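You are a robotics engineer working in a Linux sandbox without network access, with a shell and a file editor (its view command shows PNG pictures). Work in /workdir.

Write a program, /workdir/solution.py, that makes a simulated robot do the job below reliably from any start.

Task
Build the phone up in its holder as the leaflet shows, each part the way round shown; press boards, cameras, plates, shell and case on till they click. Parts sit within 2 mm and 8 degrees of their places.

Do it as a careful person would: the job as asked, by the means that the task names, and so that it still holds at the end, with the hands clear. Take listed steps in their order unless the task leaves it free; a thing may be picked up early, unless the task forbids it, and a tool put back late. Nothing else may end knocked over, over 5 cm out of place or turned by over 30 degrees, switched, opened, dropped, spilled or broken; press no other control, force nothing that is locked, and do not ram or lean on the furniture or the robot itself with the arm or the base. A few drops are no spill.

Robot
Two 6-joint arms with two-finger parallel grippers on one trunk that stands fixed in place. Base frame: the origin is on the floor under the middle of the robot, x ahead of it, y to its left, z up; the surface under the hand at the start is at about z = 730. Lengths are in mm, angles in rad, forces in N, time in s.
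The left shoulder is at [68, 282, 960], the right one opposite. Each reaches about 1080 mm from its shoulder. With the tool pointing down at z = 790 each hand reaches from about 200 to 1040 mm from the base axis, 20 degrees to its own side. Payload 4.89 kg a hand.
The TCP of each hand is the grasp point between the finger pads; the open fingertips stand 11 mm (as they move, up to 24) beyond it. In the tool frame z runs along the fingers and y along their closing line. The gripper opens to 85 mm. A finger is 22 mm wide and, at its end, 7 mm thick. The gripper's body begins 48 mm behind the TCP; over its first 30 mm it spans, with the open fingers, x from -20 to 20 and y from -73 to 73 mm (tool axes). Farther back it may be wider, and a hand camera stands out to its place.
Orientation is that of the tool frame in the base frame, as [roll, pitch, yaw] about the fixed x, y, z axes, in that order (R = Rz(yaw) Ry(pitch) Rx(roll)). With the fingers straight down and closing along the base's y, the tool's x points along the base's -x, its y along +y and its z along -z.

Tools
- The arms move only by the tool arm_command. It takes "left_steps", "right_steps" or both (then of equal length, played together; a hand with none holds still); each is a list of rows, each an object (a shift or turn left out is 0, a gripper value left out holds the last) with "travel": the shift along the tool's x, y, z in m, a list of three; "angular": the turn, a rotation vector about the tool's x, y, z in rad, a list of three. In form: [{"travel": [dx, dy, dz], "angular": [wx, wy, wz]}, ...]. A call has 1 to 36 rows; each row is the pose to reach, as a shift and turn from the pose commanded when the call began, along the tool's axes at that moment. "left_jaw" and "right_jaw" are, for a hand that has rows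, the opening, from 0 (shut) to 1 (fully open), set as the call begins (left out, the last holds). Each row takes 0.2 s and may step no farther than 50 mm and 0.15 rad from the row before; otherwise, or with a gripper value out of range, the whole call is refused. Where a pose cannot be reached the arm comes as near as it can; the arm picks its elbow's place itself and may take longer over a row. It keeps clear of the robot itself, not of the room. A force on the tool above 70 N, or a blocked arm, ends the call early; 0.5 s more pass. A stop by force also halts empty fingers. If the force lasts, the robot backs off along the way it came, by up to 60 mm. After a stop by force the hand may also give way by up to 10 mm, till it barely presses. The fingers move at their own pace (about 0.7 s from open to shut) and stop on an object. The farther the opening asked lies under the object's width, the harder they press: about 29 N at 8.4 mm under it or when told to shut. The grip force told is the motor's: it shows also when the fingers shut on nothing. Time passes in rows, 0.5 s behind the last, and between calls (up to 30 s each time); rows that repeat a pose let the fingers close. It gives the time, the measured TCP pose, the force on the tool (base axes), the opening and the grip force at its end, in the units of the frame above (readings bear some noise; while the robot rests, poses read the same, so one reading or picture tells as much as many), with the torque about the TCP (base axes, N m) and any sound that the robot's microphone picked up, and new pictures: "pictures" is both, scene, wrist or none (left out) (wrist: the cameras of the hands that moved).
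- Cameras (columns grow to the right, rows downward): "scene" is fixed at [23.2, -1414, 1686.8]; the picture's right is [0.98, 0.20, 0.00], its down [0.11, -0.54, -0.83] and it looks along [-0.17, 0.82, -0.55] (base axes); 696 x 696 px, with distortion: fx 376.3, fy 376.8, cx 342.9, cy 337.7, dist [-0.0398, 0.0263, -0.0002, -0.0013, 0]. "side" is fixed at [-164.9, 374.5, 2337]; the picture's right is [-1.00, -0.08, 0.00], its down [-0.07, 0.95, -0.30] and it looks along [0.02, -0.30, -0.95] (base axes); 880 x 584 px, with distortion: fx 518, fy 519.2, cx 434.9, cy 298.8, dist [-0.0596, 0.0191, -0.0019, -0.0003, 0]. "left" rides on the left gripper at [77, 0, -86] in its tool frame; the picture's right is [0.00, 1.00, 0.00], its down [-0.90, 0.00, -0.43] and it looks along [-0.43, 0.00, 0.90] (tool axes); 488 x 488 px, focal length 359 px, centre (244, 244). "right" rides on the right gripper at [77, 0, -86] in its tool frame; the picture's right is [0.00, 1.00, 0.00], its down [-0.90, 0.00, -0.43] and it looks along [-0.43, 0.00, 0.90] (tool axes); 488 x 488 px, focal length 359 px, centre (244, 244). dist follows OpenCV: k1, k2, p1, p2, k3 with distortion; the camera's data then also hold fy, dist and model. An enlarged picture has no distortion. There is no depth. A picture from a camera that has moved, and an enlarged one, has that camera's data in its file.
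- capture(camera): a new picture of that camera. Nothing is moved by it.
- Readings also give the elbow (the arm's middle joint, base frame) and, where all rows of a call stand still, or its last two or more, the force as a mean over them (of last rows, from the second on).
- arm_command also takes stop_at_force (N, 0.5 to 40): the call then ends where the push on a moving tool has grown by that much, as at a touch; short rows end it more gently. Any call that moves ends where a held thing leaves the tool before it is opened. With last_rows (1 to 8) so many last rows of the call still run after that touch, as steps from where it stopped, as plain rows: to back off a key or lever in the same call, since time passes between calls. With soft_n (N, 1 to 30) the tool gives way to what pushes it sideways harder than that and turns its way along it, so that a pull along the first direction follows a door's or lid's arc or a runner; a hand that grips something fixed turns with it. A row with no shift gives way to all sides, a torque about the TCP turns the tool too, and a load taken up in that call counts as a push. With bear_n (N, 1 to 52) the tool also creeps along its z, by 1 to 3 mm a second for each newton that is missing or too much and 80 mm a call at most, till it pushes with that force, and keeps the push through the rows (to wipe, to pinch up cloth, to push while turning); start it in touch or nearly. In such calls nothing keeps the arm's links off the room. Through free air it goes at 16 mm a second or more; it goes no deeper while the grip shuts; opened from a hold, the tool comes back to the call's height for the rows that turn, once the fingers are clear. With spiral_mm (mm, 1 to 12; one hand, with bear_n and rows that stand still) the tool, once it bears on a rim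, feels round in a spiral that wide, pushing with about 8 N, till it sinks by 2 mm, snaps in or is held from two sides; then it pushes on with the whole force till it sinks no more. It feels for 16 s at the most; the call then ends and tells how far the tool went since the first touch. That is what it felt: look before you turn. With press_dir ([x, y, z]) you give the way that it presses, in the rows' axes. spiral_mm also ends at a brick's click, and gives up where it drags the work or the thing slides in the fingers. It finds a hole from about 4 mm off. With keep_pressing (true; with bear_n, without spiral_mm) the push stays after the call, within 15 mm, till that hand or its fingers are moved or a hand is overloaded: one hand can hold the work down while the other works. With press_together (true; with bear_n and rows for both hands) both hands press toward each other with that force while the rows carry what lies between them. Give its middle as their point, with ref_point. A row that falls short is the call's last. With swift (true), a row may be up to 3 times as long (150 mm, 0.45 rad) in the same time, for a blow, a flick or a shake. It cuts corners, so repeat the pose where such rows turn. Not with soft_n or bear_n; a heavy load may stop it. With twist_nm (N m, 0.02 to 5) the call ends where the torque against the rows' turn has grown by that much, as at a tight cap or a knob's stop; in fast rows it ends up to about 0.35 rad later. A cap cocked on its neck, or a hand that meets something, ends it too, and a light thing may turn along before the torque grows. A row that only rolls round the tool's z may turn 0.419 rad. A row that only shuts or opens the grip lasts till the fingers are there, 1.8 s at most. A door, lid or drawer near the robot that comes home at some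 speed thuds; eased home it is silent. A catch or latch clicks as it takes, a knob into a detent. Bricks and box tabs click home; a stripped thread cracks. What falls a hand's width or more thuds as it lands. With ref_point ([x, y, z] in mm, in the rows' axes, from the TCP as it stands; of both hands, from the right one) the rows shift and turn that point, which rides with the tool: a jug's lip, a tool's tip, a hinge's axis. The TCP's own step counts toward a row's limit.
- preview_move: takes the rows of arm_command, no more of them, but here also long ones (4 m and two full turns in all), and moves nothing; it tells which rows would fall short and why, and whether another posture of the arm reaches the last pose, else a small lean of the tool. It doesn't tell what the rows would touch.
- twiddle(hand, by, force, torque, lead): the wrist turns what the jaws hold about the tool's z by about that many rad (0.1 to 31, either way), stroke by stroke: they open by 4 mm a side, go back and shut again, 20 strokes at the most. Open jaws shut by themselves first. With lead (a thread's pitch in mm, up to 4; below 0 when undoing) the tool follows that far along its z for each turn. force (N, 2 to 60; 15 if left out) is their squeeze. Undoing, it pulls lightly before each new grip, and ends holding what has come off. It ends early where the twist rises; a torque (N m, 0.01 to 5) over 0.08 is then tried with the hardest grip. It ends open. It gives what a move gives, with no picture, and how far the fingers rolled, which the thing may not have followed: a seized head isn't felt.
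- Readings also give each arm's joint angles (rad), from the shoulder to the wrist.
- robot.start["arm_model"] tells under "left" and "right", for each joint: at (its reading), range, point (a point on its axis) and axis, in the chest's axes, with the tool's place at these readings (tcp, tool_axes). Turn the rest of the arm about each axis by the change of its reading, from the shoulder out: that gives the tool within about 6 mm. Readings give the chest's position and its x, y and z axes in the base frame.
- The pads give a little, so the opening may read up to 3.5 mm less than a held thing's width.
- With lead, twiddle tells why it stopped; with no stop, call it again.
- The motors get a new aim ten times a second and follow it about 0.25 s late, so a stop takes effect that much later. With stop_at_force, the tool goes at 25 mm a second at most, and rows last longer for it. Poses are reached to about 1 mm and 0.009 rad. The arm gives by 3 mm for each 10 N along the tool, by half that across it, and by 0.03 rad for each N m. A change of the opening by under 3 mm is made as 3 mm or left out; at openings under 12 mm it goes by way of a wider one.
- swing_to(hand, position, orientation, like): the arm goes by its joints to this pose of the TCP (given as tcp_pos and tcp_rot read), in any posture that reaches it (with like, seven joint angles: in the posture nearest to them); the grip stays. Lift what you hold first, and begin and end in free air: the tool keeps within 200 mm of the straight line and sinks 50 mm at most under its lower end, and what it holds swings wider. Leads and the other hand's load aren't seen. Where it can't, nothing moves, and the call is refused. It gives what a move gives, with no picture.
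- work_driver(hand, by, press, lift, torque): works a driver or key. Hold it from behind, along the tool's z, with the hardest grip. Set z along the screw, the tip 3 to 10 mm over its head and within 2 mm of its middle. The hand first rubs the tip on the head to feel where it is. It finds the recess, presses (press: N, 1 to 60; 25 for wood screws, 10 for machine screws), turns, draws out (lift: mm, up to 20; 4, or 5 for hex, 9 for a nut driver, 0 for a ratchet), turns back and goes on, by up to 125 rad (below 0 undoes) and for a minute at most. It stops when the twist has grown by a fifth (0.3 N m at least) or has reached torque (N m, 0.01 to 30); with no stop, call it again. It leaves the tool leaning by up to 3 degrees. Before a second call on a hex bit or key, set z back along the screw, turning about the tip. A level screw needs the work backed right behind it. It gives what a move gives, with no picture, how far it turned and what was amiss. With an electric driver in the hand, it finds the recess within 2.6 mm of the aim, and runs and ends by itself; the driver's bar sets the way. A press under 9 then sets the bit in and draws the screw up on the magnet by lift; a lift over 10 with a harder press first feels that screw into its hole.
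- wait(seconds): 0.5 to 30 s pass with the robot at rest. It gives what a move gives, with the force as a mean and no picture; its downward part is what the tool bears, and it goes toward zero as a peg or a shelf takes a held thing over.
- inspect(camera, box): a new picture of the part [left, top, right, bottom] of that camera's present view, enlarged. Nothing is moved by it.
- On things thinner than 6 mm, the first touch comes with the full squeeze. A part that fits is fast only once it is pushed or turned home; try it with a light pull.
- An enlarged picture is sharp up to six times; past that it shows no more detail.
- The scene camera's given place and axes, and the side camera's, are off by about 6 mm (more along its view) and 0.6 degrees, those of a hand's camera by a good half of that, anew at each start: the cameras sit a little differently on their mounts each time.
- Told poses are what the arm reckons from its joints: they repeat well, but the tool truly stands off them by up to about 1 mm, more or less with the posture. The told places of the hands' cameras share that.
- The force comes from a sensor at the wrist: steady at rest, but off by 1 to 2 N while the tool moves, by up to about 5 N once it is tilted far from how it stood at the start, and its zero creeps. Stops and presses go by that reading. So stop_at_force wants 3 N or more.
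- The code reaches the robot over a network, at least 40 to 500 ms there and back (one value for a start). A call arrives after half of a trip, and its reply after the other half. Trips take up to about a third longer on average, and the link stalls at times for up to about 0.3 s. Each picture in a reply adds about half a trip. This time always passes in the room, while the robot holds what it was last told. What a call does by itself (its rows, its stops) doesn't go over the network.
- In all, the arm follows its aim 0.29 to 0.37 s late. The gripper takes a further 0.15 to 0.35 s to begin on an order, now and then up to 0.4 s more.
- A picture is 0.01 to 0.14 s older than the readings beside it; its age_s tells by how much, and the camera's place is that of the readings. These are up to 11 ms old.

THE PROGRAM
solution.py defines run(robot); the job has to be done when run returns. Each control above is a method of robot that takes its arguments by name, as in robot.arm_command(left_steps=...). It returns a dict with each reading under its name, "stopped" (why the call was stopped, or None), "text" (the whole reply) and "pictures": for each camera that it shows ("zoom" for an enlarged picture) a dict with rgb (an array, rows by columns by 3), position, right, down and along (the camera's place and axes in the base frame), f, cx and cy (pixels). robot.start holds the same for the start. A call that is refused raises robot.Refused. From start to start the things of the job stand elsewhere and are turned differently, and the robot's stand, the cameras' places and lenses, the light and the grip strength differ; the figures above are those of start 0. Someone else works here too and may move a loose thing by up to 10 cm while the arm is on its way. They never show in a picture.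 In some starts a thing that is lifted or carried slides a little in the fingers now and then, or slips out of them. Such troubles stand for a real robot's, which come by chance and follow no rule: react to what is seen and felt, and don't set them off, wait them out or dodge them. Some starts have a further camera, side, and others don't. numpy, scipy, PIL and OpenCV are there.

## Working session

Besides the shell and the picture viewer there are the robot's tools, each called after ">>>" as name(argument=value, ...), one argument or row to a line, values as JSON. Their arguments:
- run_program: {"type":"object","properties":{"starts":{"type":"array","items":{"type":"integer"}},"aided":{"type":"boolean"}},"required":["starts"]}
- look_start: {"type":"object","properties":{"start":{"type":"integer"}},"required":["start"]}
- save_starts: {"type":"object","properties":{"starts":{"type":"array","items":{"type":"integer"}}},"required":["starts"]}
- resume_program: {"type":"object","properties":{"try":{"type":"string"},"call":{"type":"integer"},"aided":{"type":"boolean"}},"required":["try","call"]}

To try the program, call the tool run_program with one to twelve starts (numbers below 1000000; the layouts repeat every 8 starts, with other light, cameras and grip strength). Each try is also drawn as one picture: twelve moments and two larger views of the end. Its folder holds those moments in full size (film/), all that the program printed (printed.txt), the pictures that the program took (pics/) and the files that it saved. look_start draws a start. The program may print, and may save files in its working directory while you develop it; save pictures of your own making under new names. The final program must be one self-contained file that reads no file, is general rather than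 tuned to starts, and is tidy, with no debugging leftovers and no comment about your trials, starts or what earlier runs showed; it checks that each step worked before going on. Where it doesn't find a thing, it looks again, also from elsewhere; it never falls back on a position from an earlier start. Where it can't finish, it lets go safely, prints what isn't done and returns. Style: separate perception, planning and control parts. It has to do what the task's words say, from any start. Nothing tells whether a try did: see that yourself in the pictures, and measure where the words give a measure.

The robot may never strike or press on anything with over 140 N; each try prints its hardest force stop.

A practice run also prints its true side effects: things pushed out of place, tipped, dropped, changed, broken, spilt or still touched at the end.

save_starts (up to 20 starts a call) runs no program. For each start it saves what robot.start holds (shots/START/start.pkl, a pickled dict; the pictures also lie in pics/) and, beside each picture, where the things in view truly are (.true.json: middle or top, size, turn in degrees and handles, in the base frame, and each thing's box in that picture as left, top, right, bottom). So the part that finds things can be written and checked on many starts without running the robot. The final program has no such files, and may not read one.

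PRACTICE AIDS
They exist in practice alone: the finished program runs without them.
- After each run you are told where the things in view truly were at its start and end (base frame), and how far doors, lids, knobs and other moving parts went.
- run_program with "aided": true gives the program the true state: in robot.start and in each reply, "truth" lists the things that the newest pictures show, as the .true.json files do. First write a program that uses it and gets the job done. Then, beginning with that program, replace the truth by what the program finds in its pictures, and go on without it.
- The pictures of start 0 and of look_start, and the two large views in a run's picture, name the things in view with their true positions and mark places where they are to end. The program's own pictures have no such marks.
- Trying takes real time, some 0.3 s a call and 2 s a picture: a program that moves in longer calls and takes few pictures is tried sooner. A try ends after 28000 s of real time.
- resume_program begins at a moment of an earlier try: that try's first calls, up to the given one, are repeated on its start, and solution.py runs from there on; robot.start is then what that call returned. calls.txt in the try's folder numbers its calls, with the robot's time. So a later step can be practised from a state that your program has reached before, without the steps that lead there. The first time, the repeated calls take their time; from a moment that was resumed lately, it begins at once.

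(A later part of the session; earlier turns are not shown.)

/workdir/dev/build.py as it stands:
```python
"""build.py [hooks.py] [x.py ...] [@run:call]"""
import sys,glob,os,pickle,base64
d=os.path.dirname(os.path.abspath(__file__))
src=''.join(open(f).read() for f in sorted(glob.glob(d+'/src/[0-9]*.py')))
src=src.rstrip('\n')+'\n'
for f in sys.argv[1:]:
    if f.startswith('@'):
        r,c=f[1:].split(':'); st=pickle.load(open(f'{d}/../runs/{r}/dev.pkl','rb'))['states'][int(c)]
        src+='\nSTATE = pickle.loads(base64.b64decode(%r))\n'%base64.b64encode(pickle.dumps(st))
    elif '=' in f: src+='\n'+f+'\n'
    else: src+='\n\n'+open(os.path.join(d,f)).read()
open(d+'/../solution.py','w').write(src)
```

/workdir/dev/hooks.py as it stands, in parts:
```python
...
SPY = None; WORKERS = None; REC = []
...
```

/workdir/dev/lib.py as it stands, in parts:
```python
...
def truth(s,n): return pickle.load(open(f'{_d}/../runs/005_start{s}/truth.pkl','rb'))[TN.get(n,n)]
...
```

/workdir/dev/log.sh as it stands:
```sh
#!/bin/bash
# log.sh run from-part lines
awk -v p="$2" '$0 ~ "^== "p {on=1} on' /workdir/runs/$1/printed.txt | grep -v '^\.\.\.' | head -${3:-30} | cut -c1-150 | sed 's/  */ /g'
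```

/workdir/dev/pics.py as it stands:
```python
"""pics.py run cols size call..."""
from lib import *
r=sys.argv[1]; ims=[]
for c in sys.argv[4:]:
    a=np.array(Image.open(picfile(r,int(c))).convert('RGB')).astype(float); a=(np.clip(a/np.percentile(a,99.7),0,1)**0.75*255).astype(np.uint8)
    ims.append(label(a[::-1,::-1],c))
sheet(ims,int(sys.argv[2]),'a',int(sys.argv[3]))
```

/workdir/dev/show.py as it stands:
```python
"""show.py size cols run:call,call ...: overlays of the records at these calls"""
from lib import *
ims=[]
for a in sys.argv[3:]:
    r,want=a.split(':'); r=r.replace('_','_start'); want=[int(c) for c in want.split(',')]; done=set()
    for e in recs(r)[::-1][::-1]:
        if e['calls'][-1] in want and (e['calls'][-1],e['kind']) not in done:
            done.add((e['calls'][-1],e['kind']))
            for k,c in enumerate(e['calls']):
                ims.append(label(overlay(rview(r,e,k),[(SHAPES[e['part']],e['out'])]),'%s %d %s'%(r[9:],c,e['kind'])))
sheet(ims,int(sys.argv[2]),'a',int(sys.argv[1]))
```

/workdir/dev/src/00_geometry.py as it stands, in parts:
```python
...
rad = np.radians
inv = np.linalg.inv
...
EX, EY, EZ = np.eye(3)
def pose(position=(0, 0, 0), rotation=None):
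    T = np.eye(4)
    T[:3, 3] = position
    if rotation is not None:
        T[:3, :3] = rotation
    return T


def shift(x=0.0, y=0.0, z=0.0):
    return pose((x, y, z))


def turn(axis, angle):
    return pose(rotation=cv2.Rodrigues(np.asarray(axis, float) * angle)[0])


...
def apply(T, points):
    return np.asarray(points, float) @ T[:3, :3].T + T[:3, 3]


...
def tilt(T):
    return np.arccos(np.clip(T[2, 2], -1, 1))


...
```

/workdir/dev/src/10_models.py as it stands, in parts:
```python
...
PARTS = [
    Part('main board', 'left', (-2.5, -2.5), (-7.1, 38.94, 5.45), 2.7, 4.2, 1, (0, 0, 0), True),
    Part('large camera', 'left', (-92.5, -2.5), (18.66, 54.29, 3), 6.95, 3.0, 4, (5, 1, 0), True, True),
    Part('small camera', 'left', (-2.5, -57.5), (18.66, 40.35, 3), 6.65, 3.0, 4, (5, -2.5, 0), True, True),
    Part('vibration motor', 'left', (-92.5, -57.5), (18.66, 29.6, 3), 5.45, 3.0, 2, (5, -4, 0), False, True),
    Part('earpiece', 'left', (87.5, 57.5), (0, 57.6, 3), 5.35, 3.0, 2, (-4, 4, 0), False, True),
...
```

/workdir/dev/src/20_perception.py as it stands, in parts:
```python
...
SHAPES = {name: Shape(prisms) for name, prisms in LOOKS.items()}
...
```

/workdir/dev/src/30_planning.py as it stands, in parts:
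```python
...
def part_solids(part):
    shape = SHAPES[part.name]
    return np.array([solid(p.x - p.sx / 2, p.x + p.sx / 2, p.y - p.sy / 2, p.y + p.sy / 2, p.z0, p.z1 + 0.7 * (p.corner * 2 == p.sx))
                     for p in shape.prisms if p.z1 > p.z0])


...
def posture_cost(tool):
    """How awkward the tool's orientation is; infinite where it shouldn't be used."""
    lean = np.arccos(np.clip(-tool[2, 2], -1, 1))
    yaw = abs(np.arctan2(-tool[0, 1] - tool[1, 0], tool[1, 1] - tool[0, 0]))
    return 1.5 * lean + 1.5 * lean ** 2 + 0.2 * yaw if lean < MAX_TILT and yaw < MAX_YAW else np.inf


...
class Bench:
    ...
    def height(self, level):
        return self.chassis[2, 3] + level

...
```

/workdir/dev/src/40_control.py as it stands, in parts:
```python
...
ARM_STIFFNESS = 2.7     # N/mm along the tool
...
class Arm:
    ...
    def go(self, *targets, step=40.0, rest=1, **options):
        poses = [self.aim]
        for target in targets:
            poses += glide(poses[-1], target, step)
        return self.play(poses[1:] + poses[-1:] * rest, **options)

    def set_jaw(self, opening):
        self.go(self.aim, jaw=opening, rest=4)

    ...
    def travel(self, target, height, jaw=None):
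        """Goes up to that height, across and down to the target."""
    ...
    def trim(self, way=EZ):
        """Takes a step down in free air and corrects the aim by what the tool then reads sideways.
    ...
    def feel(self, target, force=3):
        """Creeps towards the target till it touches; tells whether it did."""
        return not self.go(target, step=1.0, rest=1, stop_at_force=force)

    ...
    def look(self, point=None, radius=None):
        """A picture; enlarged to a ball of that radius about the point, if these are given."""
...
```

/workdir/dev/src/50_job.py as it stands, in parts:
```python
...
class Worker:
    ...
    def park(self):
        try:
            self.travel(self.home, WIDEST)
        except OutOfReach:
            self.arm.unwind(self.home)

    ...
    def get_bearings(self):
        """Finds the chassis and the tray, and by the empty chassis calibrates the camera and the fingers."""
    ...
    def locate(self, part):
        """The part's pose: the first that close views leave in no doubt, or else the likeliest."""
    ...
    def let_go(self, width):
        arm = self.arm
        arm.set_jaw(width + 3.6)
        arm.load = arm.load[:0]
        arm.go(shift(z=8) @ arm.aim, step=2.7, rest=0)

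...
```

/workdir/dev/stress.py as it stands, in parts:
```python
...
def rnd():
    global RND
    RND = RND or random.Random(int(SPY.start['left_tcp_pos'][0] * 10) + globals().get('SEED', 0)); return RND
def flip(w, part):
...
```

```bash
cd /workdir && cat > dev/x10.py <<'EOF'
TN = {'battery': 'lithium battery', 'SIM carrier': 'sim carrier'}
def tz(part):
    t = SPY.truth.get(TN.get(part.name, part.name)) or {}
    for k in ('middle', 'centre', 'center', 'position', 'top'):
        if k in t: return t[k][2]
    return float('nan')
def trial(w, part, T, axis, pitch, preload, under):
    arm, b, shape = w.arm, w.bench, SHAPES[part.name]
    body = part_solids(part)[0]; half = np.diag(body)[:3]; width = 2 * half[axis]
    T = T @ shift(z=2 * half[2]) @ turn(EX, np.pi)
    closing = np.eye(3)[axis]
    R = min((pose(rotation=np.c_[np.cross(EZ, s * closing), s * closing, -EZ]) for s in (1, -1)), key=lambda R: posture_cost(T @ R))
    p = rad(pitch)
    tips = R @ turn(EY, p) @ shift(np.sign(p) * 11)
    tool = T @ tips @ inv(arm.tips(width))
    w.travel(shift(z=9) @ tool, width + 4); arm.trim()
    arm.go(shift(z=2.4) @ tool, step=2.2, rest=0); arm.feel(shift(z=-3) @ tool)
    touch = arm.tcp[2, 3] - tool[2, 3]; t0 = arm.aim
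    if preload: arm.go(shift(z=-preload / ARM_STIFFNESS) @ t0, step=3)
    arm.set_jaw(width - under); o1 = arm.opening - width; g1 = SPY.last.get(arm.side + '_gripper_force')
    arm.go(t0, step=3, rest=2); o2 = arm.opening - width
    arm.go(shift(z=6) @ t0, step=2, rest=0); arm.go(shift(z=30) @ t0, shift(30, 30, 30) @ t0, shift(z=30) @ t0, shift(z=6) @ t0, step=15); o3 = arm.opening - width; g3 = SPY.last.get(arm.side + '_gripper_force')
    arm.look(apply(T, shape.middle), shape.radius + 9); dz = tz(part) - 731
    print('R %s ax%d p%d pre%d un%.1f | G %.0f %.0f open %.1f %.1f %.1f dz %.0f ok %d #%d' % (part.name[:4], axis, pitch, preload, under, g1, g3, o1, o2, o3, dz, dz > 3, SPY.n))
    if dz > 3: arm.go(shift(z=0.8) @ t0, step=2, rest=1)
    w.let_go(width)
def series(w, part, options):
    for o in options:
        try:
            T = w.locate(part)
            if tilt(T) < rad(175) or T[2, 3] > w.bench.height(-17.5): print('series ends', T[2, 3] - w.bench.height(0)); return
            trial(w, part, T, *o)
        except Trouble as t: print(t); w.let_go(40)
def experiment(workers, fitted):
    PN = {p.name: p for p in PARTS}; w = workers['left']; w.get_bearings()
    part = PN[WHICH[int(SPY.start['left_tcp_pos'][0] > 537.3 and SPY.start['left_tcp_pos'][0] < 537.5)]]
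    flip(w, part)
    opts = [(1, p, pre, u) for p in (20,) for pre in (0, 8, 15) for u in (0.4, 0.7, 1.0, 1.3, 6)] + [(a, p, 8, u) for a, p in ((1, 7), (1, 40), (0, 20)) for u in (0.7, 1.0, 1.3, 6)]
    rnd().shuffle(opts)
    series(w, part, opts)
    w.park()
WHICH = ('antenna plate', 'board shield')
EOF
python dev/build.py hooks.py stress.py x10.py
```

```text
(no output)
```

>>> run_program(
  starts=[0,6],
  aided=true,
)

```text
start 0: the program ran to its end; ended at 881 s after 524 calls; force stops 0; side effects: none; picture: runs/030_start0/film.png
truly, at the start (base frame, mm): vibration motor middle [440.0, 140.0, 743.0], turned -90.0 degrees; earpiece middle [583.0, 247.0, 736.0], turned -97.0 degrees; loudspeaker middle [481.0, 217.0, 736.0], turned -92.0 degrees; lithium battery middle [630.0, -165.0, 743.0], turned -90.0 degrees; sim carrier middle [630.0, -250.0, 741.0], turned -90.0 degrees; main board middle [530.0, 195.0, 741.0], turned -90.0 degrees; board shield middle [602.0, 197.0, 739.0], turned -95.0 degrees; large camera middle [440.0, 195.0, 744.0], turned -90.0 degrees; small camera middle [530.0, 140.0, 743.0], turned -90.0 degrees; charging board middle [606.0, 156.0, 739.0], turned -92.0 degrees; antenna plate middle [530.0, 255.0, 741.0], turned -90.0 degrees; rear shell middle [440.0, -200.0, 743.0], turned -90.0 degrees; bumper case middle [536.0, -212.0, 745.0], turned -96.0 degrees; precision driver middle [626.0, 351.0, 795.0], turned -90.0 degrees; precision driver middle [626.0, 387.0, 795.0], turned -90.0 degrees; precision driver middle [662.0, 351.0, 795.0], turned -90.0 degrees
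truly, at the end (base frame, mm): vibration motor middle [440.0, 140.0, 743.0], turned -90.0 degrees; earpiece middle [583.0, 247.0, 736.0], turned -97.0 degrees; loudspeaker middle [481.0, 217.0, 736.0], turned -92.0 degrees; lithium battery middle [630.0, -165.0, 743.0], turned -90.0 degrees; sim carrier middle [630.0, -250.0, 741.0], turned -90.0 degrees; main board middle [530.0, 195.0, 741.0], turned -90.0 degrees; board shield middle [436.0, -19.0, 731.0], turned -44.0 degrees; large camera middle [440.0, 195.0, 744.0], turned -90.0 degrees; small camera middle [530.0, 140.0, 743.0], turned -90.0 degrees; charging board middle [606.0, 156.0, 739.0], turned -92.0 degrees; antenna plate middle [530.0, 255.0, 741.0], turned -90.0 degrees; rear shell middle [440.0, -200.0, 743.0], turned -90.0 degrees; bumper case middle [536.0, -212.0, 745.0], turned -96.0 degrees; precision driver middle [626.0, 387.0, 795.0], turned -90.0 degrees; precision driver middle [626.0, 423.0, 795.0], turned -90.0 degrees; precision driver middle [626.0, 351.0, 795.0], turned -90.0 degrees
...............................................................................................................................................................................................................................................................................................................................................................................................................................................................................................................................................................................................................................................................................................................................................................................................................................................................................................................................................................................................................................................................................................................................................................................................................................................................................................................................................................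....................................................................................................................................................................................................................................................................................................................................................................................................................................................................................................................................................................................................................................................................................................................................................................................................................................................................................................................................................................................................................................................................................................................................................................................................................................

start 6: the program ran to its end; ended at 830 s after 527 calls; force stops 0; side effects: none; picture: runs/030_start6/film.png
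truly, at the start (base frame, mm): earpiece middle [622.0, 241.0, 736.0], turned 91.0 degrees; loudspeaker middle [445.0, 239.0, 736.0], turned -91.0 degrees; lithium battery middle [630.0, -165.0, 743.0], turned -90.0 degrees; sim carrier middle [632.0, -249.0, 741.0], turned -95.0 degrees; main board middle [539.0, 194.0, 741.0], turned -91.0 degrees; board shield middle [612.0, 195.0, 741.0], turned -91.0 degrees; small camera middle [530.0, 140.0, 743.0], turned -90.0 degrees; charging board middle [620.0, 140.0, 742.0], turned -90.0 degrees; antenna plate middle [530.0, 255.0, 741.0], turned -90.0 degrees; rear shell middle [440.0, -200.0, 743.0], turned -90.0 degrees; bumper case middle [528.0, -204.0, 745.0], turned -86.0 degrees; precision driver middle [626.0, 351.0, 795.0], turned -90.0 degrees; precision driver middle [662.0, 351.0, 795.0], turned -90.0 degrees; precision driver middle [626.0, 387.0, 795.0], turned -90.0 degrees; precision driver middle [662.0, 387.0, 795.0], turned -90.0 degrees; precision driver middle [626.0, 423.0, 795.0], turned -90.0 degrees
truly, at the end (base frame, mm): earpiece middle [622.0, 241.0, 736.0], turned 91.0 degrees; loudspeaker middle [445.0, 239.0, 736.0], turned -91.0 degrees; lithium battery middle [630.0, -165.0, 743.0], turned -90.0 degrees; sim carrier middle [632.0, -249.0, 741.0], turned -95.0 degrees; main board middle [539.0, 194.0, 741.0], turned -91.0 degrees; board shield middle [612.0, 195.0, 741.0], turned -91.0 degrees; small camera middle [530.0, 140.0, 743.0], turned -90.0 degrees; charging board middle [620.0, 140.0, 742.0], turned -90.0 degrees; antenna plate middle [457.0, 12.0, 731.0], turned -94.0 degrees; rear shell middle [440.0, -200.0, 743.0], turned -90.0 degrees; bumper case middle [528.0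, -204.0, 745.0], turned -86.0 degrees; precision driver middle [626.0, 387.0, 795.0], turned -90.0 degrees; precision driver middle [626.0, 423.0, 795.0], turned -90.0 degrees; precision driver middle [626.0, 351.0, 795.0], turned -90.0 degrees; precision driver middle [626.0, 459.0, 795.0], turned -90.0 degrees; spare bit middle [548.0, 393.0, 748.0], turned -90.0 degrees
.......................................................................................................................................................................................................................................................................................................................................................................................................................................................................................................................................................................................................................................................................................................................................................................................................................................................................................................................................................................................................................................................................................................................................................................................................................................................................................................................................................................................................................................................................................................................................................................................................................................................................................................................................................................................................................................................................................................................................................................................................................................................................................................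............................................................................................................................................................................................................................................................................................................................................................................................................................................................................................
```

```bash
cd /workdir && grep -h "^R \|series\|gave\|Error" runs/030_start*/printed.txt | sed 's/  */ /g; s/ #.*//; s/^R //; s/open/o/' | sort | cut -c1-110
```

```text
ante ax0 p20 pre8 un0.7 | G 10 0 o -1.4 -1.4 -0.9 dz 0 ok 0
ante ax0 p20 pre8 un1.0 | G 4 3 o -0.9 -0.9 -0.9 dz 4 ok 1
ante ax0 p20 pre8 un1.3 | G 6 5 o -0.9 -0.9 -1.4 dz 5 ok 1
ante ax0 p20 pre8 un6.0 | G 18 0 o -1.4 -9.0 -6.1 dz 0 ok 0
ante ax1 p20 pre0 un0.4 | G 0 0 o -0.9 -0.9 -0.9 dz 0 ok 0
ante ax1 p20 pre0 un0.7 | G 0 0 o -1.1 -1.1 -1.1 dz 0 ok 0
ante ax1 p20 pre0 un1.0 | G 0 0 o -0.9 -0.9 -0.9 dz 0 ok 0
ante ax1 p20 pre0 un1.3 | G 1 1 o -1.1 -1.1 -1.1 dz 5 ok 1
ante ax1 p20 pre0 un6.0 | G 0 0 o -5.3 -5.3 -5.3 dz 0 ok 0
ante ax1 p20 pre15 un0.4 | G 4 3 o -0.9 -0.9 -0.9 dz 5 ok 1
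ante ax1 p20 pre15 un0.7 | G 3 3 o -0.9 -1.1 -1.1 dz 6 ok 1
ante ax1 p20 pre15 un1.0 | G 5 3 o -0.9 -1.1 -1.1 dz 5 ok 1
ante ax1 p20 pre15 un1.3 | G 6 6 o -1.1 -1.1 -1.1 dz 5 ok 1
ante ax1 p20 pre15 un6.0 | G 17 0 o -1.9 -6.1 -6.1 dz 0 ok 0
ante ax1 p20 pre8 un0.4 | G 4 3 o -0.9 -1.1 -1.1 dz 5 ok 1
ante ax1 p20 pre8 un0.7 | G 11 0 o -1.1 -0.9 -0.9 dz 0 ok 0
ante ax1 p20 pre8 un1.0 | G 1 2 o -1.1 -1.1 -1.1 dz 6 ok 1
ante ax1 p20 pre8 un1.3 | G 6 5 o -1.1 -1.1 -1.1 dz 5 ok 1
ante ax1 p20 pre8 un6.0 | G 3 0 o -7.6 -8.4 -5.5 dz 0 ok 0
ante ax1 p40 pre8 un0.7 | G 6 5 o -0.9 -0.9 -0.9 dz 6 ok 1
ante ax1 p40 pre8 un1.0 | G 2 2 o -0.9 -0.9 -0.9 dz 6 ok 1
ante ax1 p40 pre8 un1.3 | G 0 0 o -4.5 -4.8 -1.6 dz 0 ok 0
ante ax1 p40 pre8 un6.0 | G 1 0 o -9.2 -6.3 -6.1 dz 0 ok 0
ante ax1 p7 pre8 un0.7 | G 0 0 o -1.1 -1.6 -1.6 dz 0 ok 0
ante ax1 p7 pre8 un1.0 | G 2 0 o -1.1 -1.6 -2.4 dz 0 ok 0
ante ax1 p7 pre8 un1.3 | G 6 0 o -1.6 -2.7 -0.9 dz 0 ok 0
ante ax1 p7 pre8 un6.0 | G 18 0 o -2.4 -6.1 -6.1 dz 0 ok 0
boar ax0 p20 pre8 un0.7 | G 4 3 o -1.0 -1.0 -1.0 dz 5 ok 1
boar ax0 p20 pre8 un1.0 | G 0 4 o 3.1 -1.0 -1.0 dz 5 ok 1
boar ax0 p20 pre8 un1.3 | G 2 1 o -1.0 -1.0 -1.0 dz 5 ok 1
boar ax0 p20 pre8 un6.0 | G 16 0 o -1.4 -9.4 -5.6 dz 0 ok 0
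boar ax1 p20 pre0 un0.4 | G 0 0 o -0.6 -0.6 -0.6 dz 0 ok 0
boar ax1 p20 pre0 un0.7 | G 0 0 o -1.0 -1.0 -1.0 dz 0 ok 0
boar ax1 p20 pre0 un1.0 | G 0 0 o -0.6 -0.6 -1.0 dz 0 ok 0
boar ax1 p20 pre0 un1.3 | G 2 1 o -1.0 -1.0 -1.0 dz 5 ok 1
boar ax1 p20 pre0 un6.0 | G 0 0 o -6.0 -6.0 -6.0 dz 0 ok 0
boar ax1 p20 pre15 un0.4 | G 1 4 o 4.3 -1.0 -1.0 dz 6 ok 1
boar ax1 p20 pre15 un0.7 | G 2 0 o -0.6 -1.0 -1.0 dz 6 ok 1
boar ax1 p20 pre15 un1.0 | G 14 0 o -1.4 -1.0 -1.0 dz 0 ok 0
boar ax1 p20 pre15 un1.3 | G 0 1 o 1.6 -1.0 -1.0 dz 5 ok 1
boar ax1 p20 pre15 un6.0 | G 16 0 o -2.2 -8.2 -5.6 dz 0 ok 0
boar ax1 p20 pre8 un0.4 | G 1 1 o -1.0 -1.0 -1.0 dz 5 ok 1
boar ax1 p20 pre8 un0.7 | G 1 0 o -6.3 -1.0 -1.0 dz 0 ok 0
boar ax1 p20 pre8 un1.0 | G 2 2 o -1.0 -1.0 -1.0 dz 5 ok 1
boar ax1 p20 pre8 un1.3 | G 1 2 o -1.0 -1.0 -1.0 dz 5 ok 1
boar ax1 p20 pre8 un6.0 | G 0 0 o -5.6 -5.6 -5.6 dz 0 ok 0
boar ax1 p40 pre8 un0.7 | G 0 0 o -0.6 -0.6 -0.6 dz 6 ok 1
boar ax1 p40 pre8 un1.0 | G 1 1 o -0.6 -0.6 -0.6 dz 6 ok 1
boar ax1 p40 pre8 un1.3 | G 3 3 o -0.6 -0.6 -0.6 dz 5 ok 1
boar ax1 p40 pre8 un6.0 | G 3 0 o -8.2 -9.0 -6.0 dz 0 ok 0
boar ax1 p7 pre8 un0.7 | G 2 0 o -1.4 -1.4 -2.2 dz 0 ok 0
boar ax1 p7 pre8 un1.0 | G 0 0 o -1.0 -1.0 -0.6 dz 0 ok 0
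boar ax1 p7 pre8 un1.3 | G 11 0 o -2.2 -1.0 -1.0 dz 0 ok 0
boar ax1 p7 pre8 un6.0 | G 2 0 o -8.2 -8.2 -6.0 dz 0 ok 0
```

```bash
cd /workdir
sed -n 279,320p dev/src/20_perception.py; f(){ bash dev/log.sh $1 $2 $3 | grep -v "T: tcp\|in_hand" | cut -c1-125; echo; }; f 028_start3 vibr 16; f 028_start3 SIM 16;  f 028_start7 char 26 | tail -n +7; python dev/show.py 400 4 028_4:292,1345,1351,1358
```

```text
class Sighting(namedtuple('Sighting', 'pose edges markings colour')):
    """A fitted pose, and how far the pictures bear out all its edges, those on its top, and its colours."""

    def score(self):
        return self.edges + 0.5 * self.colour

    def merit(self):
        """The score for choosing between lies: a bare side matches more easily than the marked top."""
        return self.colour * (self.edges + min(self.markings, 0.6) * (tilt(self.pose) < rad(50)))


def refine(shape, views, T, reaches=(8, 5, 3, 2), prior=None):
    """Moves T till the model's edges lie on the pictures' edges.

    Each view may be off by a little, as the arm's readings are. The prior is a pose and a
    6 x 6 weight matrix for deviations from it, in the thing's frame.
    """
    count = len(views)
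    slack = np.zeros((count, 3))
    for reach in reaches:
        traced = [trace(shape, view, shift(*d) @ T, reach) for view, d in zip(views, slack)]
        for _ in range(3):
            H = np.diag([0.5] * 3 + [0.5 * shape.radius ** 2] * 3 + [VIEW_SLACK ** -2] * 3 * count)
            g = np.r_[np.zeros(6), -slack.ravel() / VIEW_SLACK ** 2]
            for k, (view, (points, found, normals, weight)) in enumerate(zip(views, traced)):
                own = shift(*slack[k]) @ T
                q = apply(view.inverse @ own, points)
                miss = ((found - view.project(apply(own, points))) * normals).sum(1)
                pull = np.c_[normals, -(normals * q[:, :2]).sum(1) / q[:, 2]] * view.f / q[:, 2:] @ view.inverse[:3, :3]
                J = np.zeros((len(points), len(g)))
                J[:, :3], J[:, 6 + 3 * k:9 + 3 * k] = pull @ T[:3, :3], pull * (count > 1)
                J[:, 3:6] = np.cross(points, J[:, :3])
                w = 0.3 * weight / (1 + (miss / (0.35 * reach)) ** 2)
                H, g = H + (J.T * w) @ J, g + J.T @ (w * miss)
            if prior is not None:
                H[:6, :6] += prior[1]
                g[:6] += prior[1] @ untwist(inv(T) @ prior[0])
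            step = np.linalg.solve(H, g)
            T, slack = T @ twist(step), slack + step[6:].reshape(-1, 3)
    return Sighting(T, *support(shape, views, [shift(*d) @ T for d in slack]))


== vibration motor (call 166, cpu 26)
 #175 measure 0.57/0.48/0.84 [-140.3 140.3 -9.8] [ 0. -0. -0.1]
 plan 5.6 w 7.1 bite 2.9 slack 2.5 at [4.7 0. 2.5] pick 0/0 -> [19. 30. 3.] 0/0
 #178 follow 0.70/0.65 [ 0.26 -0.16 0.03] [0.1 0.1 0.2] open 12.1
Trying again: the fingers did not close on the vibration motor.
 #189 measure 0.72/0.35/0.79 [-138.3 128.1 -14.3] [-93.6 -15.4 -2.2]
 #193 measure 0.43/0.55/0.74 [-140.1 132. -13.4] [ 5.8 23.8 7.3]
 #199 measure 0.45/0.44/0.74 [-140.4 130.7 -11.8] [-4.3 28.4 7.9]
 #203 measure 0.56/0.37/0.45 [-169.2 119.9 -21.2] [ 134.5 -16.7 -105.8]
 #207 measure 0.65/0.00/0.41 [-178.3 118.8 -12.9] [ 0.4 107.6 -0.9]
 cannot lie there
 #211 measure 0.33/0.00/0.99 [-215.7 145.5 -22.6] [69.3 69.3 69.3]
 #215 measure 0.33/0.00/0.98 [-215.8 154.6 -22.3] [69.3 69.2 69.2]
 cannot lie there
 #221 measure 0.59/0.00/0.47 [-175. 121.6 -8.1] [ 79.9 67.1 -55.8]

== SIM carrier (call 1264, cpu 175)
 #1271 measure 0.78/0.78/0.92 [-96.4 0.9 -18.3] [ 7.7 -4.8 176.7]
 plan 11.8 w 22.9 bite 0.8 slack 2.5 at [ 0. 10.5 4.7] pick 88/18 -> [ 51. -250. -10.] -90/20
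 #1274 follow 0.74/0.71 [-0.18 -0.08 0.05] [-0.8 -0.2 0.2] open 27.9
 #1280 stopped in row 4 (right hand): the held thing left the tool; the commanded pose is now the measured one
Trying again: the fingers did not close on the SIM carrier.
 #1287 measure 0.50/0.50/0.66 [-103.8 -0.2 -20.1] [ 0. -0. 173.6]
 #1293 measure 0.54/0.54/0.66 [-103.6 -0.1 -20.2] [ 0. -0. 173.6]
 #1297 measure 0.53/0.53/0.72 [-103.5 -0.1 -20.6] [ -0. -0. 173.4]
 #1303 measure 0.29/0.29/0.79 [ -61.9 -122.7 -0.6] [-180. 0.1 -0. ]
 #1307 measure 0.29/0.29/0.81 [ -54.2 -122.8 -0.3] [ 0. -180. 0.]
 cannot lie there
 #1313 measure 0.25/0.25/0.33 [-103.3 -0. 4.8] [ -3.1 -38.8 169. ]
 cannot lie there
 #1317 measure 0.44/0.44/0.53 [ 12.5 80.1 -11.8] [-180. 0. -0.]

 #349 measure 0.77/0.77/0.71 [ 40.5 139.7 -10.1] [ 0. -0. 0.2]
 plan 9.1 w 18.8 bite 3.3 slack 2.5 at [10.5 0. -2.3] pick 0/0 -> [-13. -51. 3.] -0/0
 #352 follow 0.80/0.60 [0.14 0.09 0.01] [-0. -0.6 -0.1] open 24.0
 #357 gripped 0.70/0.51 [-0.21 -0.28 0.82] [-6.2 -0.5 -0.3] open 18.9
Trying again: the charging board lies askew between the fingers.
 #364 measure 0.75/0.75/0.69 [ 40.4 139.4 -10.2] [ 0. -0. 0.2]
 plan 10.6 w 18.8 bite 2.9 slack 2.5 at [10.5 0. -1.9] pick 0/0 -> [-13. -51. 3.] -0/0
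 #367 follow 0.80/0.57 [ 0.01 0.02 -0.04] [-0.2 -0.5 -0.1] open 24.0
 #372 gripped 0.68/0.51 [ 0.14 -0.31 0.85] [-6.8 -0.6 -0.4] open 18.9
Trying again: the charging board lies askew between the fingers.
 #379 measure 0.78/0.78/0.68 [ 40.5 139.3 -10. ] [ 0. -0. 0.2]
 plan 12.0 w 18.8 bite 3.3 slack 2.5 at [10.5 0. -2.3] pick 0/0 -> [-13. -51. 3.] -0/0
 #382 follow 0.79/0.62 [ 0.03 0.2 -0.02] [-0.1 -0.4 -0. ] open 24.0
 #387 gripped 0.73/0.56 [-0.02 0.02 0.24] [ 0.4 -0.6 -0.2] open 18.4
 drop 8.3 left 0.4 [-0.9 0.1 -0.5] [ 0.95 -0.32 8.67]
 #401 in_place 0.70/0.70/0.67 [ 0.3 -0.19 1.05] [-0.5 -1.3 -0.8]
```

View /workdir/pics/a.png

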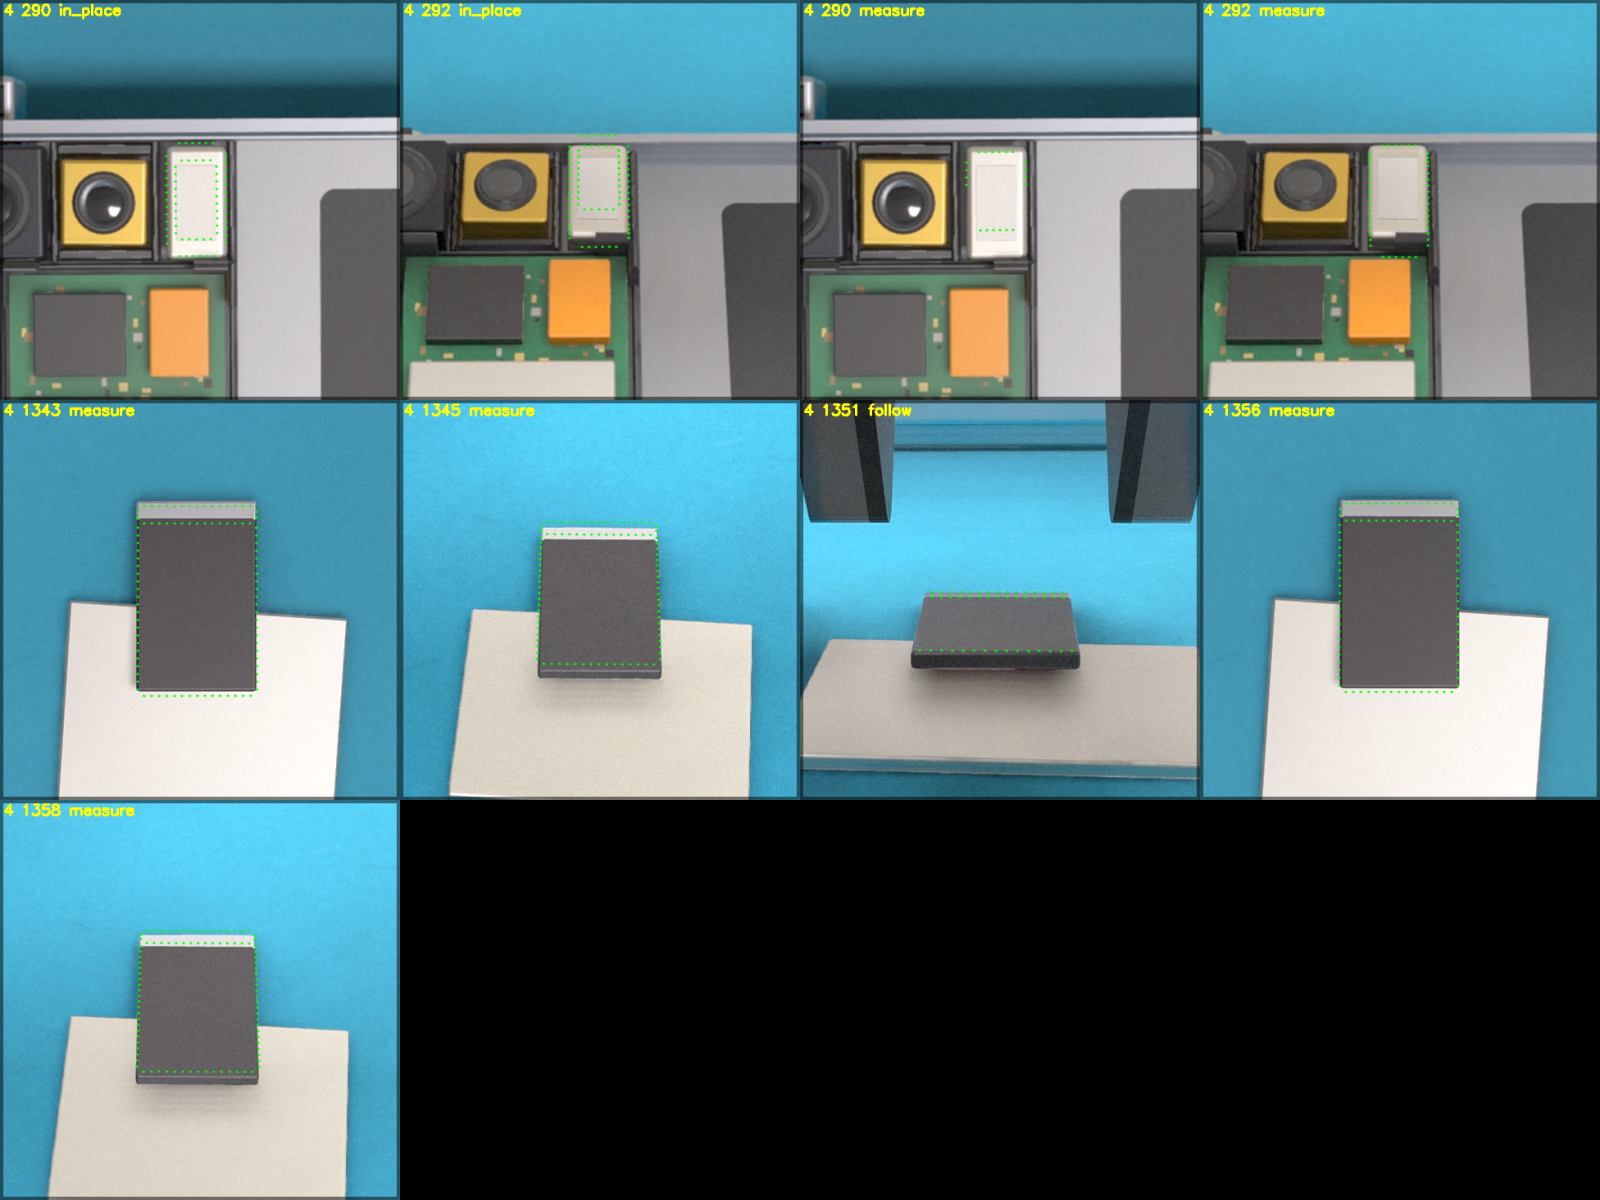

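```bash
cd /workdir && bash dev/log.sh 028_start3 vibr 7 | tail -3 | cut -c1-170; sed -n 5,106p dev/src/20_perception.py; sed -n 244,277p dev/src/20_perception.py; sed -n 321,336p dev/src/20_perception.py; python dev/pics.py 028_start3 4 400 173 175 178 191 193 197 199 187
```

```text
 #182 T: tcp-aim [0.13 0.14 0.87] F [0.4 0.7 0.9] open 0.0 
Trying again: the fingers did not close on the vibration motor.
 #189 measure 0.72/0.35/0.79 [-138.3 128.1 -14.3] [-93.6 -15.4 -2.2]
def rounded_rectangle(sx, sy, radius):
    if radius <= 0:
        return np.array([[sx, sy], [-sx, sy], [-sx, -sy], [sx, -sy]]) / 2
    arcs = [np.array([a * (sx / 2 - radius), b * (sy / 2 - radius)])
            + radius * np.array([np.cos(t), np.sin(t)])
            for k, (a, b) in enumerate(((1, 1), (-1, 1), (-1, -1), (1, -1)))
            for t in (k + np.linspace(0, 1, 6)) * np.pi / 2]
    return np.array(arcs)


def prism_hull(p):
    rings = []
    for a in (0.0, np.pi / 4, np.pi / 2) if p.fillet else (0.0,):
        inset, rise = p.fillet * (1 - np.cos(a)), p.fillet * (1 - np.sin(a))
        ring = rounded_rectangle(p.sx - 2 * inset, p.sy - 2 * inset, max(p.corner, p.fillet) - inset) + (p.x, p.y)
        rings += [np.c_[ring, np.full(len(ring), z)] for z in (p.z0 + rise, p.z1 - rise)]
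    return np.vstack(rings)


def prism_edges(p, spacing):
    """Points on a prism's edges: place, direction, both faces' normals, outward direction, radius."""
    corner = max(p.corner - p.fillet, 0.0)
    hx, hy = p.sx / 2 - p.fillet - corner, p.sy / 2 - p.fillet - corner
    z0, z1 = p.z0 + p.fillet, p.z1 - p.fillet
    centre, rim, rows = np.array([p.x, p.y, 0.0]), [], []

    def spread(length, least):
        count = max(least, round(length / spacing))
        return (np.arange(count) + 0.5) / count

    for k in range(4):
        n = turn(EZ, k * np.pi / 2)[:3, 0]
        t = np.cross(EZ, n)
        depth, half = (hx, hy) if k % 2 == 0 else (hy, hx)
        pivot = centre + depth * n + half * t
        if half > 0.9:
            rim += [(centre + (depth + corner) * n + (2 * u - 1) * (half - 0.3) * t, n) for u in spread(2 * half, 2)]
        if corner > 0:
            for a in spread(corner * np.pi / 2, 1) * np.pi / 2:
                m = np.cos(a) * n + np.sin(a) * t
                rim.append((pivot + corner * m, m))
        elif z1 - z0 > 2.5:
            rows += [(pivot + (z0 + u * (z1 - z0)) * EZ, EZ, n, t, n + t) for u in spread(z1 - z0, 2)]
    for point, n in rim:
        t = np.cross(EZ, n)
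        if p.z0 == p.z1:
            rows.append((point + p.z1 * EZ, t, EZ, -EZ, n))
        else:
            rows += [(point + z1 * EZ, t, EZ, n, n + EZ), (point + z0 * EZ, t, -EZ, n, n - EZ)]
    return np.array(rows).reshape(-1, 5, 3)


class Shape:
    """A thing's looks: which edges and colours a camera sees of it."""

    def __init__(self, prisms):
        self.prisms = prisms
        self.hulls = [prism_hull(p) for p in prisms]
        points = np.vstack(self.hulls)
        self.low, self.high = points.min(0), points.max(0)
        self.size, self.middle = self.high - self.low, (self.low + self.high) / 2
        self.radius = norm(self.size) / 2
        self.corners = box_corners(self.low, self.high)
        spacing = np.clip(self.radius / 14, 0.9, 2.5)
        found = [(k, prism_edges(p, spacing)) for k, p in enumerate(prisms) if p.traced]
        self.edges = np.concatenate([rows for _, rows in found])
        self.owner = np.concatenate([np.full(len(rows), k + 1) for k, rows in found])
        self.fillet = np.array([0.0] + [p.fillet for p in prisms])[self.owner]
        self.tints = tint(np.array([(0, 0, 0)] + [p.colour for p in prisms], np.float32))

    def paint(self, view, T):
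        """A label image of the thing in that view: each pixel's prism, counted from 1."""
        eye = apply(inv(T), view.eye)
        labels = np.zeros(view.rgb.shape[:2], np.uint8)
        order = [k for k, p in enumerate(self.prisms) if not p.below]
        if eye[2] < self.prisms[0].z1:
            order = [k for k in reversed(order) if self.prisms[k].z1 > self.prisms[k].z0]
            order += [k for k, p in enumerate(self.prisms) if p.below and eye[2] < 0]
        for k in order:
            hull = cv2.convexHull(np.round(view.project(apply(T, self.hulls[k])) * 16).astype(np.int32))
            cv2.fillConvexPoly(labels, hull, k + 1, shift=4)
        return labels

    def outline(self, view, T, labels=None):
        """The visible edge points and their outward directions (own frame), and their indices."""
        place, along, first, second, out = self.edges.transpose(1, 0, 2)
        sight = unit(place - apply(inv(T), view.eye))
        across = unit(np.cross(along, sight))
        across *= np.sign((across * out).sum(1))[:, None]
        points = place + self.fillet[:, None] * across
        keep = (((first * sight).sum(1) < 0) != ((second * sight).sum(1) < 0)) & (np.abs((along * sight).sum(1)) < 0.9)
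        labels = self.paint(view, T) if labels is None else labels
        pixels = view.project(apply(T, points))
        step = 2 * unit(view.project(apply(T, points + 0.1 * across)) - pixels)
        behind = pick_pixels(labels, pixels + step)
        keep &= pick_pixels(labels, pixels - step) == self.owner
        keep &= (behind != self.owner) & np.any(self.tints[behind] != self.tints[self.owner], axis=1)
        keep &= pick_pixels(view.clear, pixels) > 0
        keep &= (first[:, 2] > 0.5) | (apply(T, points)[:, 2] > view.rim)
        return points[keep], along[keep], np.flatnonzero(keep)


def edge_profiles(view, pixels, normals, reach):
    """Edge strength across each model edge, at steps of half a pixel."""
    offsets = np.arange(-reach - 3, reach + 3.01, 0.5)
    along = np.c_[normals[:, 1], -normals[:, 0]]
    profile = 0
    for side in (-2.0, -0.7, 0.7, 2.0):
        at = ((pixels + side * along)[:, None] + offsets[:, None] * normals[:, None]).astype(np.float32)
        profile = profile + cv2.remap(view.channels, at[..., 0], at[..., 1], cv2.INTER_LINEAR,
                                      borderMode=cv2.BORDER_REPLICATE) / 4
    slope = norm(2 * gaussian_filter1d(profile, 2.0, axis=1, order=1) * (1, 0.7, 0.7), axis=2)
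    slope /= profile[..., 0].mean(1, keepdims=True) + DARK_FLOOR
    return offsets[5:-5], slope[:, 5:-5]


def trace(shape, view, T, reach):
    """Matches the model's edge points to the picture's edges within reach pixels.

    Gives the points (own frame), the pixels found, the edges' normals and a weight from 0 to 1.
    """
    points, along, _ = shape.outline(view, T)
    if not len(points):
        return points, np.zeros((0, 2)), np.zeros((0, 2)), np.zeros(0)
    pixels = view.project(apply(T, points))
    tangent = unit(view.project(apply(T, points + 0.1 * along)) - pixels)
    normals = np.c_[-tangent[:, 1], tangent[:, 0]]
    offsets, slope = edge_profiles(view, pixels, normals, np.ceil(reach))
    left, mid, right = slope[:, :-2], slope[:, 1:-1], slope[:, 2:]
    strength = mid ** 3 / (mid ** 3 + (0.012 + 2.5 * view.grain) ** 3) * ((mid >= left) & (mid > right))
    best = (strength * mid ** 0.4 * np.exp(-(offsets[1:-1] / reach) ** 2)).argmax(1)
    at = np.arange(len(best)), best
    bend = np.minimum(left[at] - 2 * mid[at] + right[at], -1e-9)
    offset = offsets[1:-1][best] + np.clip(0.25 * (left[at] - right[at]) / bend, -0.5, 0.5)
    return points, pixels + offset[:, None] * normals, normals, strength[at]

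def support(shape, views, poses):
    """From 0 to 1: the share of all edges and of the markings' edges that show, and how alike the colours are."""
    edges, marked, tints, kinds = [], [], [], []
    for view, T in zip(views, poses):
        labels = shape.paint(view, T)
        points, found, _, weight = trace(shape, view, T, 2)
        edges.append(weight * np.exp(-(norm(found - view.project(apply(T, points)), axis=1) / 1.5) ** 2))
        marked.append(shape.owner[shape.outline(view, T, labels)[2]] > 1)
        pixels, expected = face_samples(shape, view, labels, 120)
        u, v = pixels.astype(int).T
        tints.append(tint_agreement(view.tint[v, u].T, expected.T))
        kinds.append(expected[:, 0])
    edges, marked, tints, kinds = (np.concatenate(values) for values in (edges, marked, tints, kinds))
    colour = np.prod([tints[kinds == kind].mean() ** (kinds == kind).mean() for kind in np.unique(kinds)]) if len(kinds) else 0.0
    return edges.sum() / max(len(edges), 12), edges[marked].sum() / max(marked.sum(), 12), colour
```

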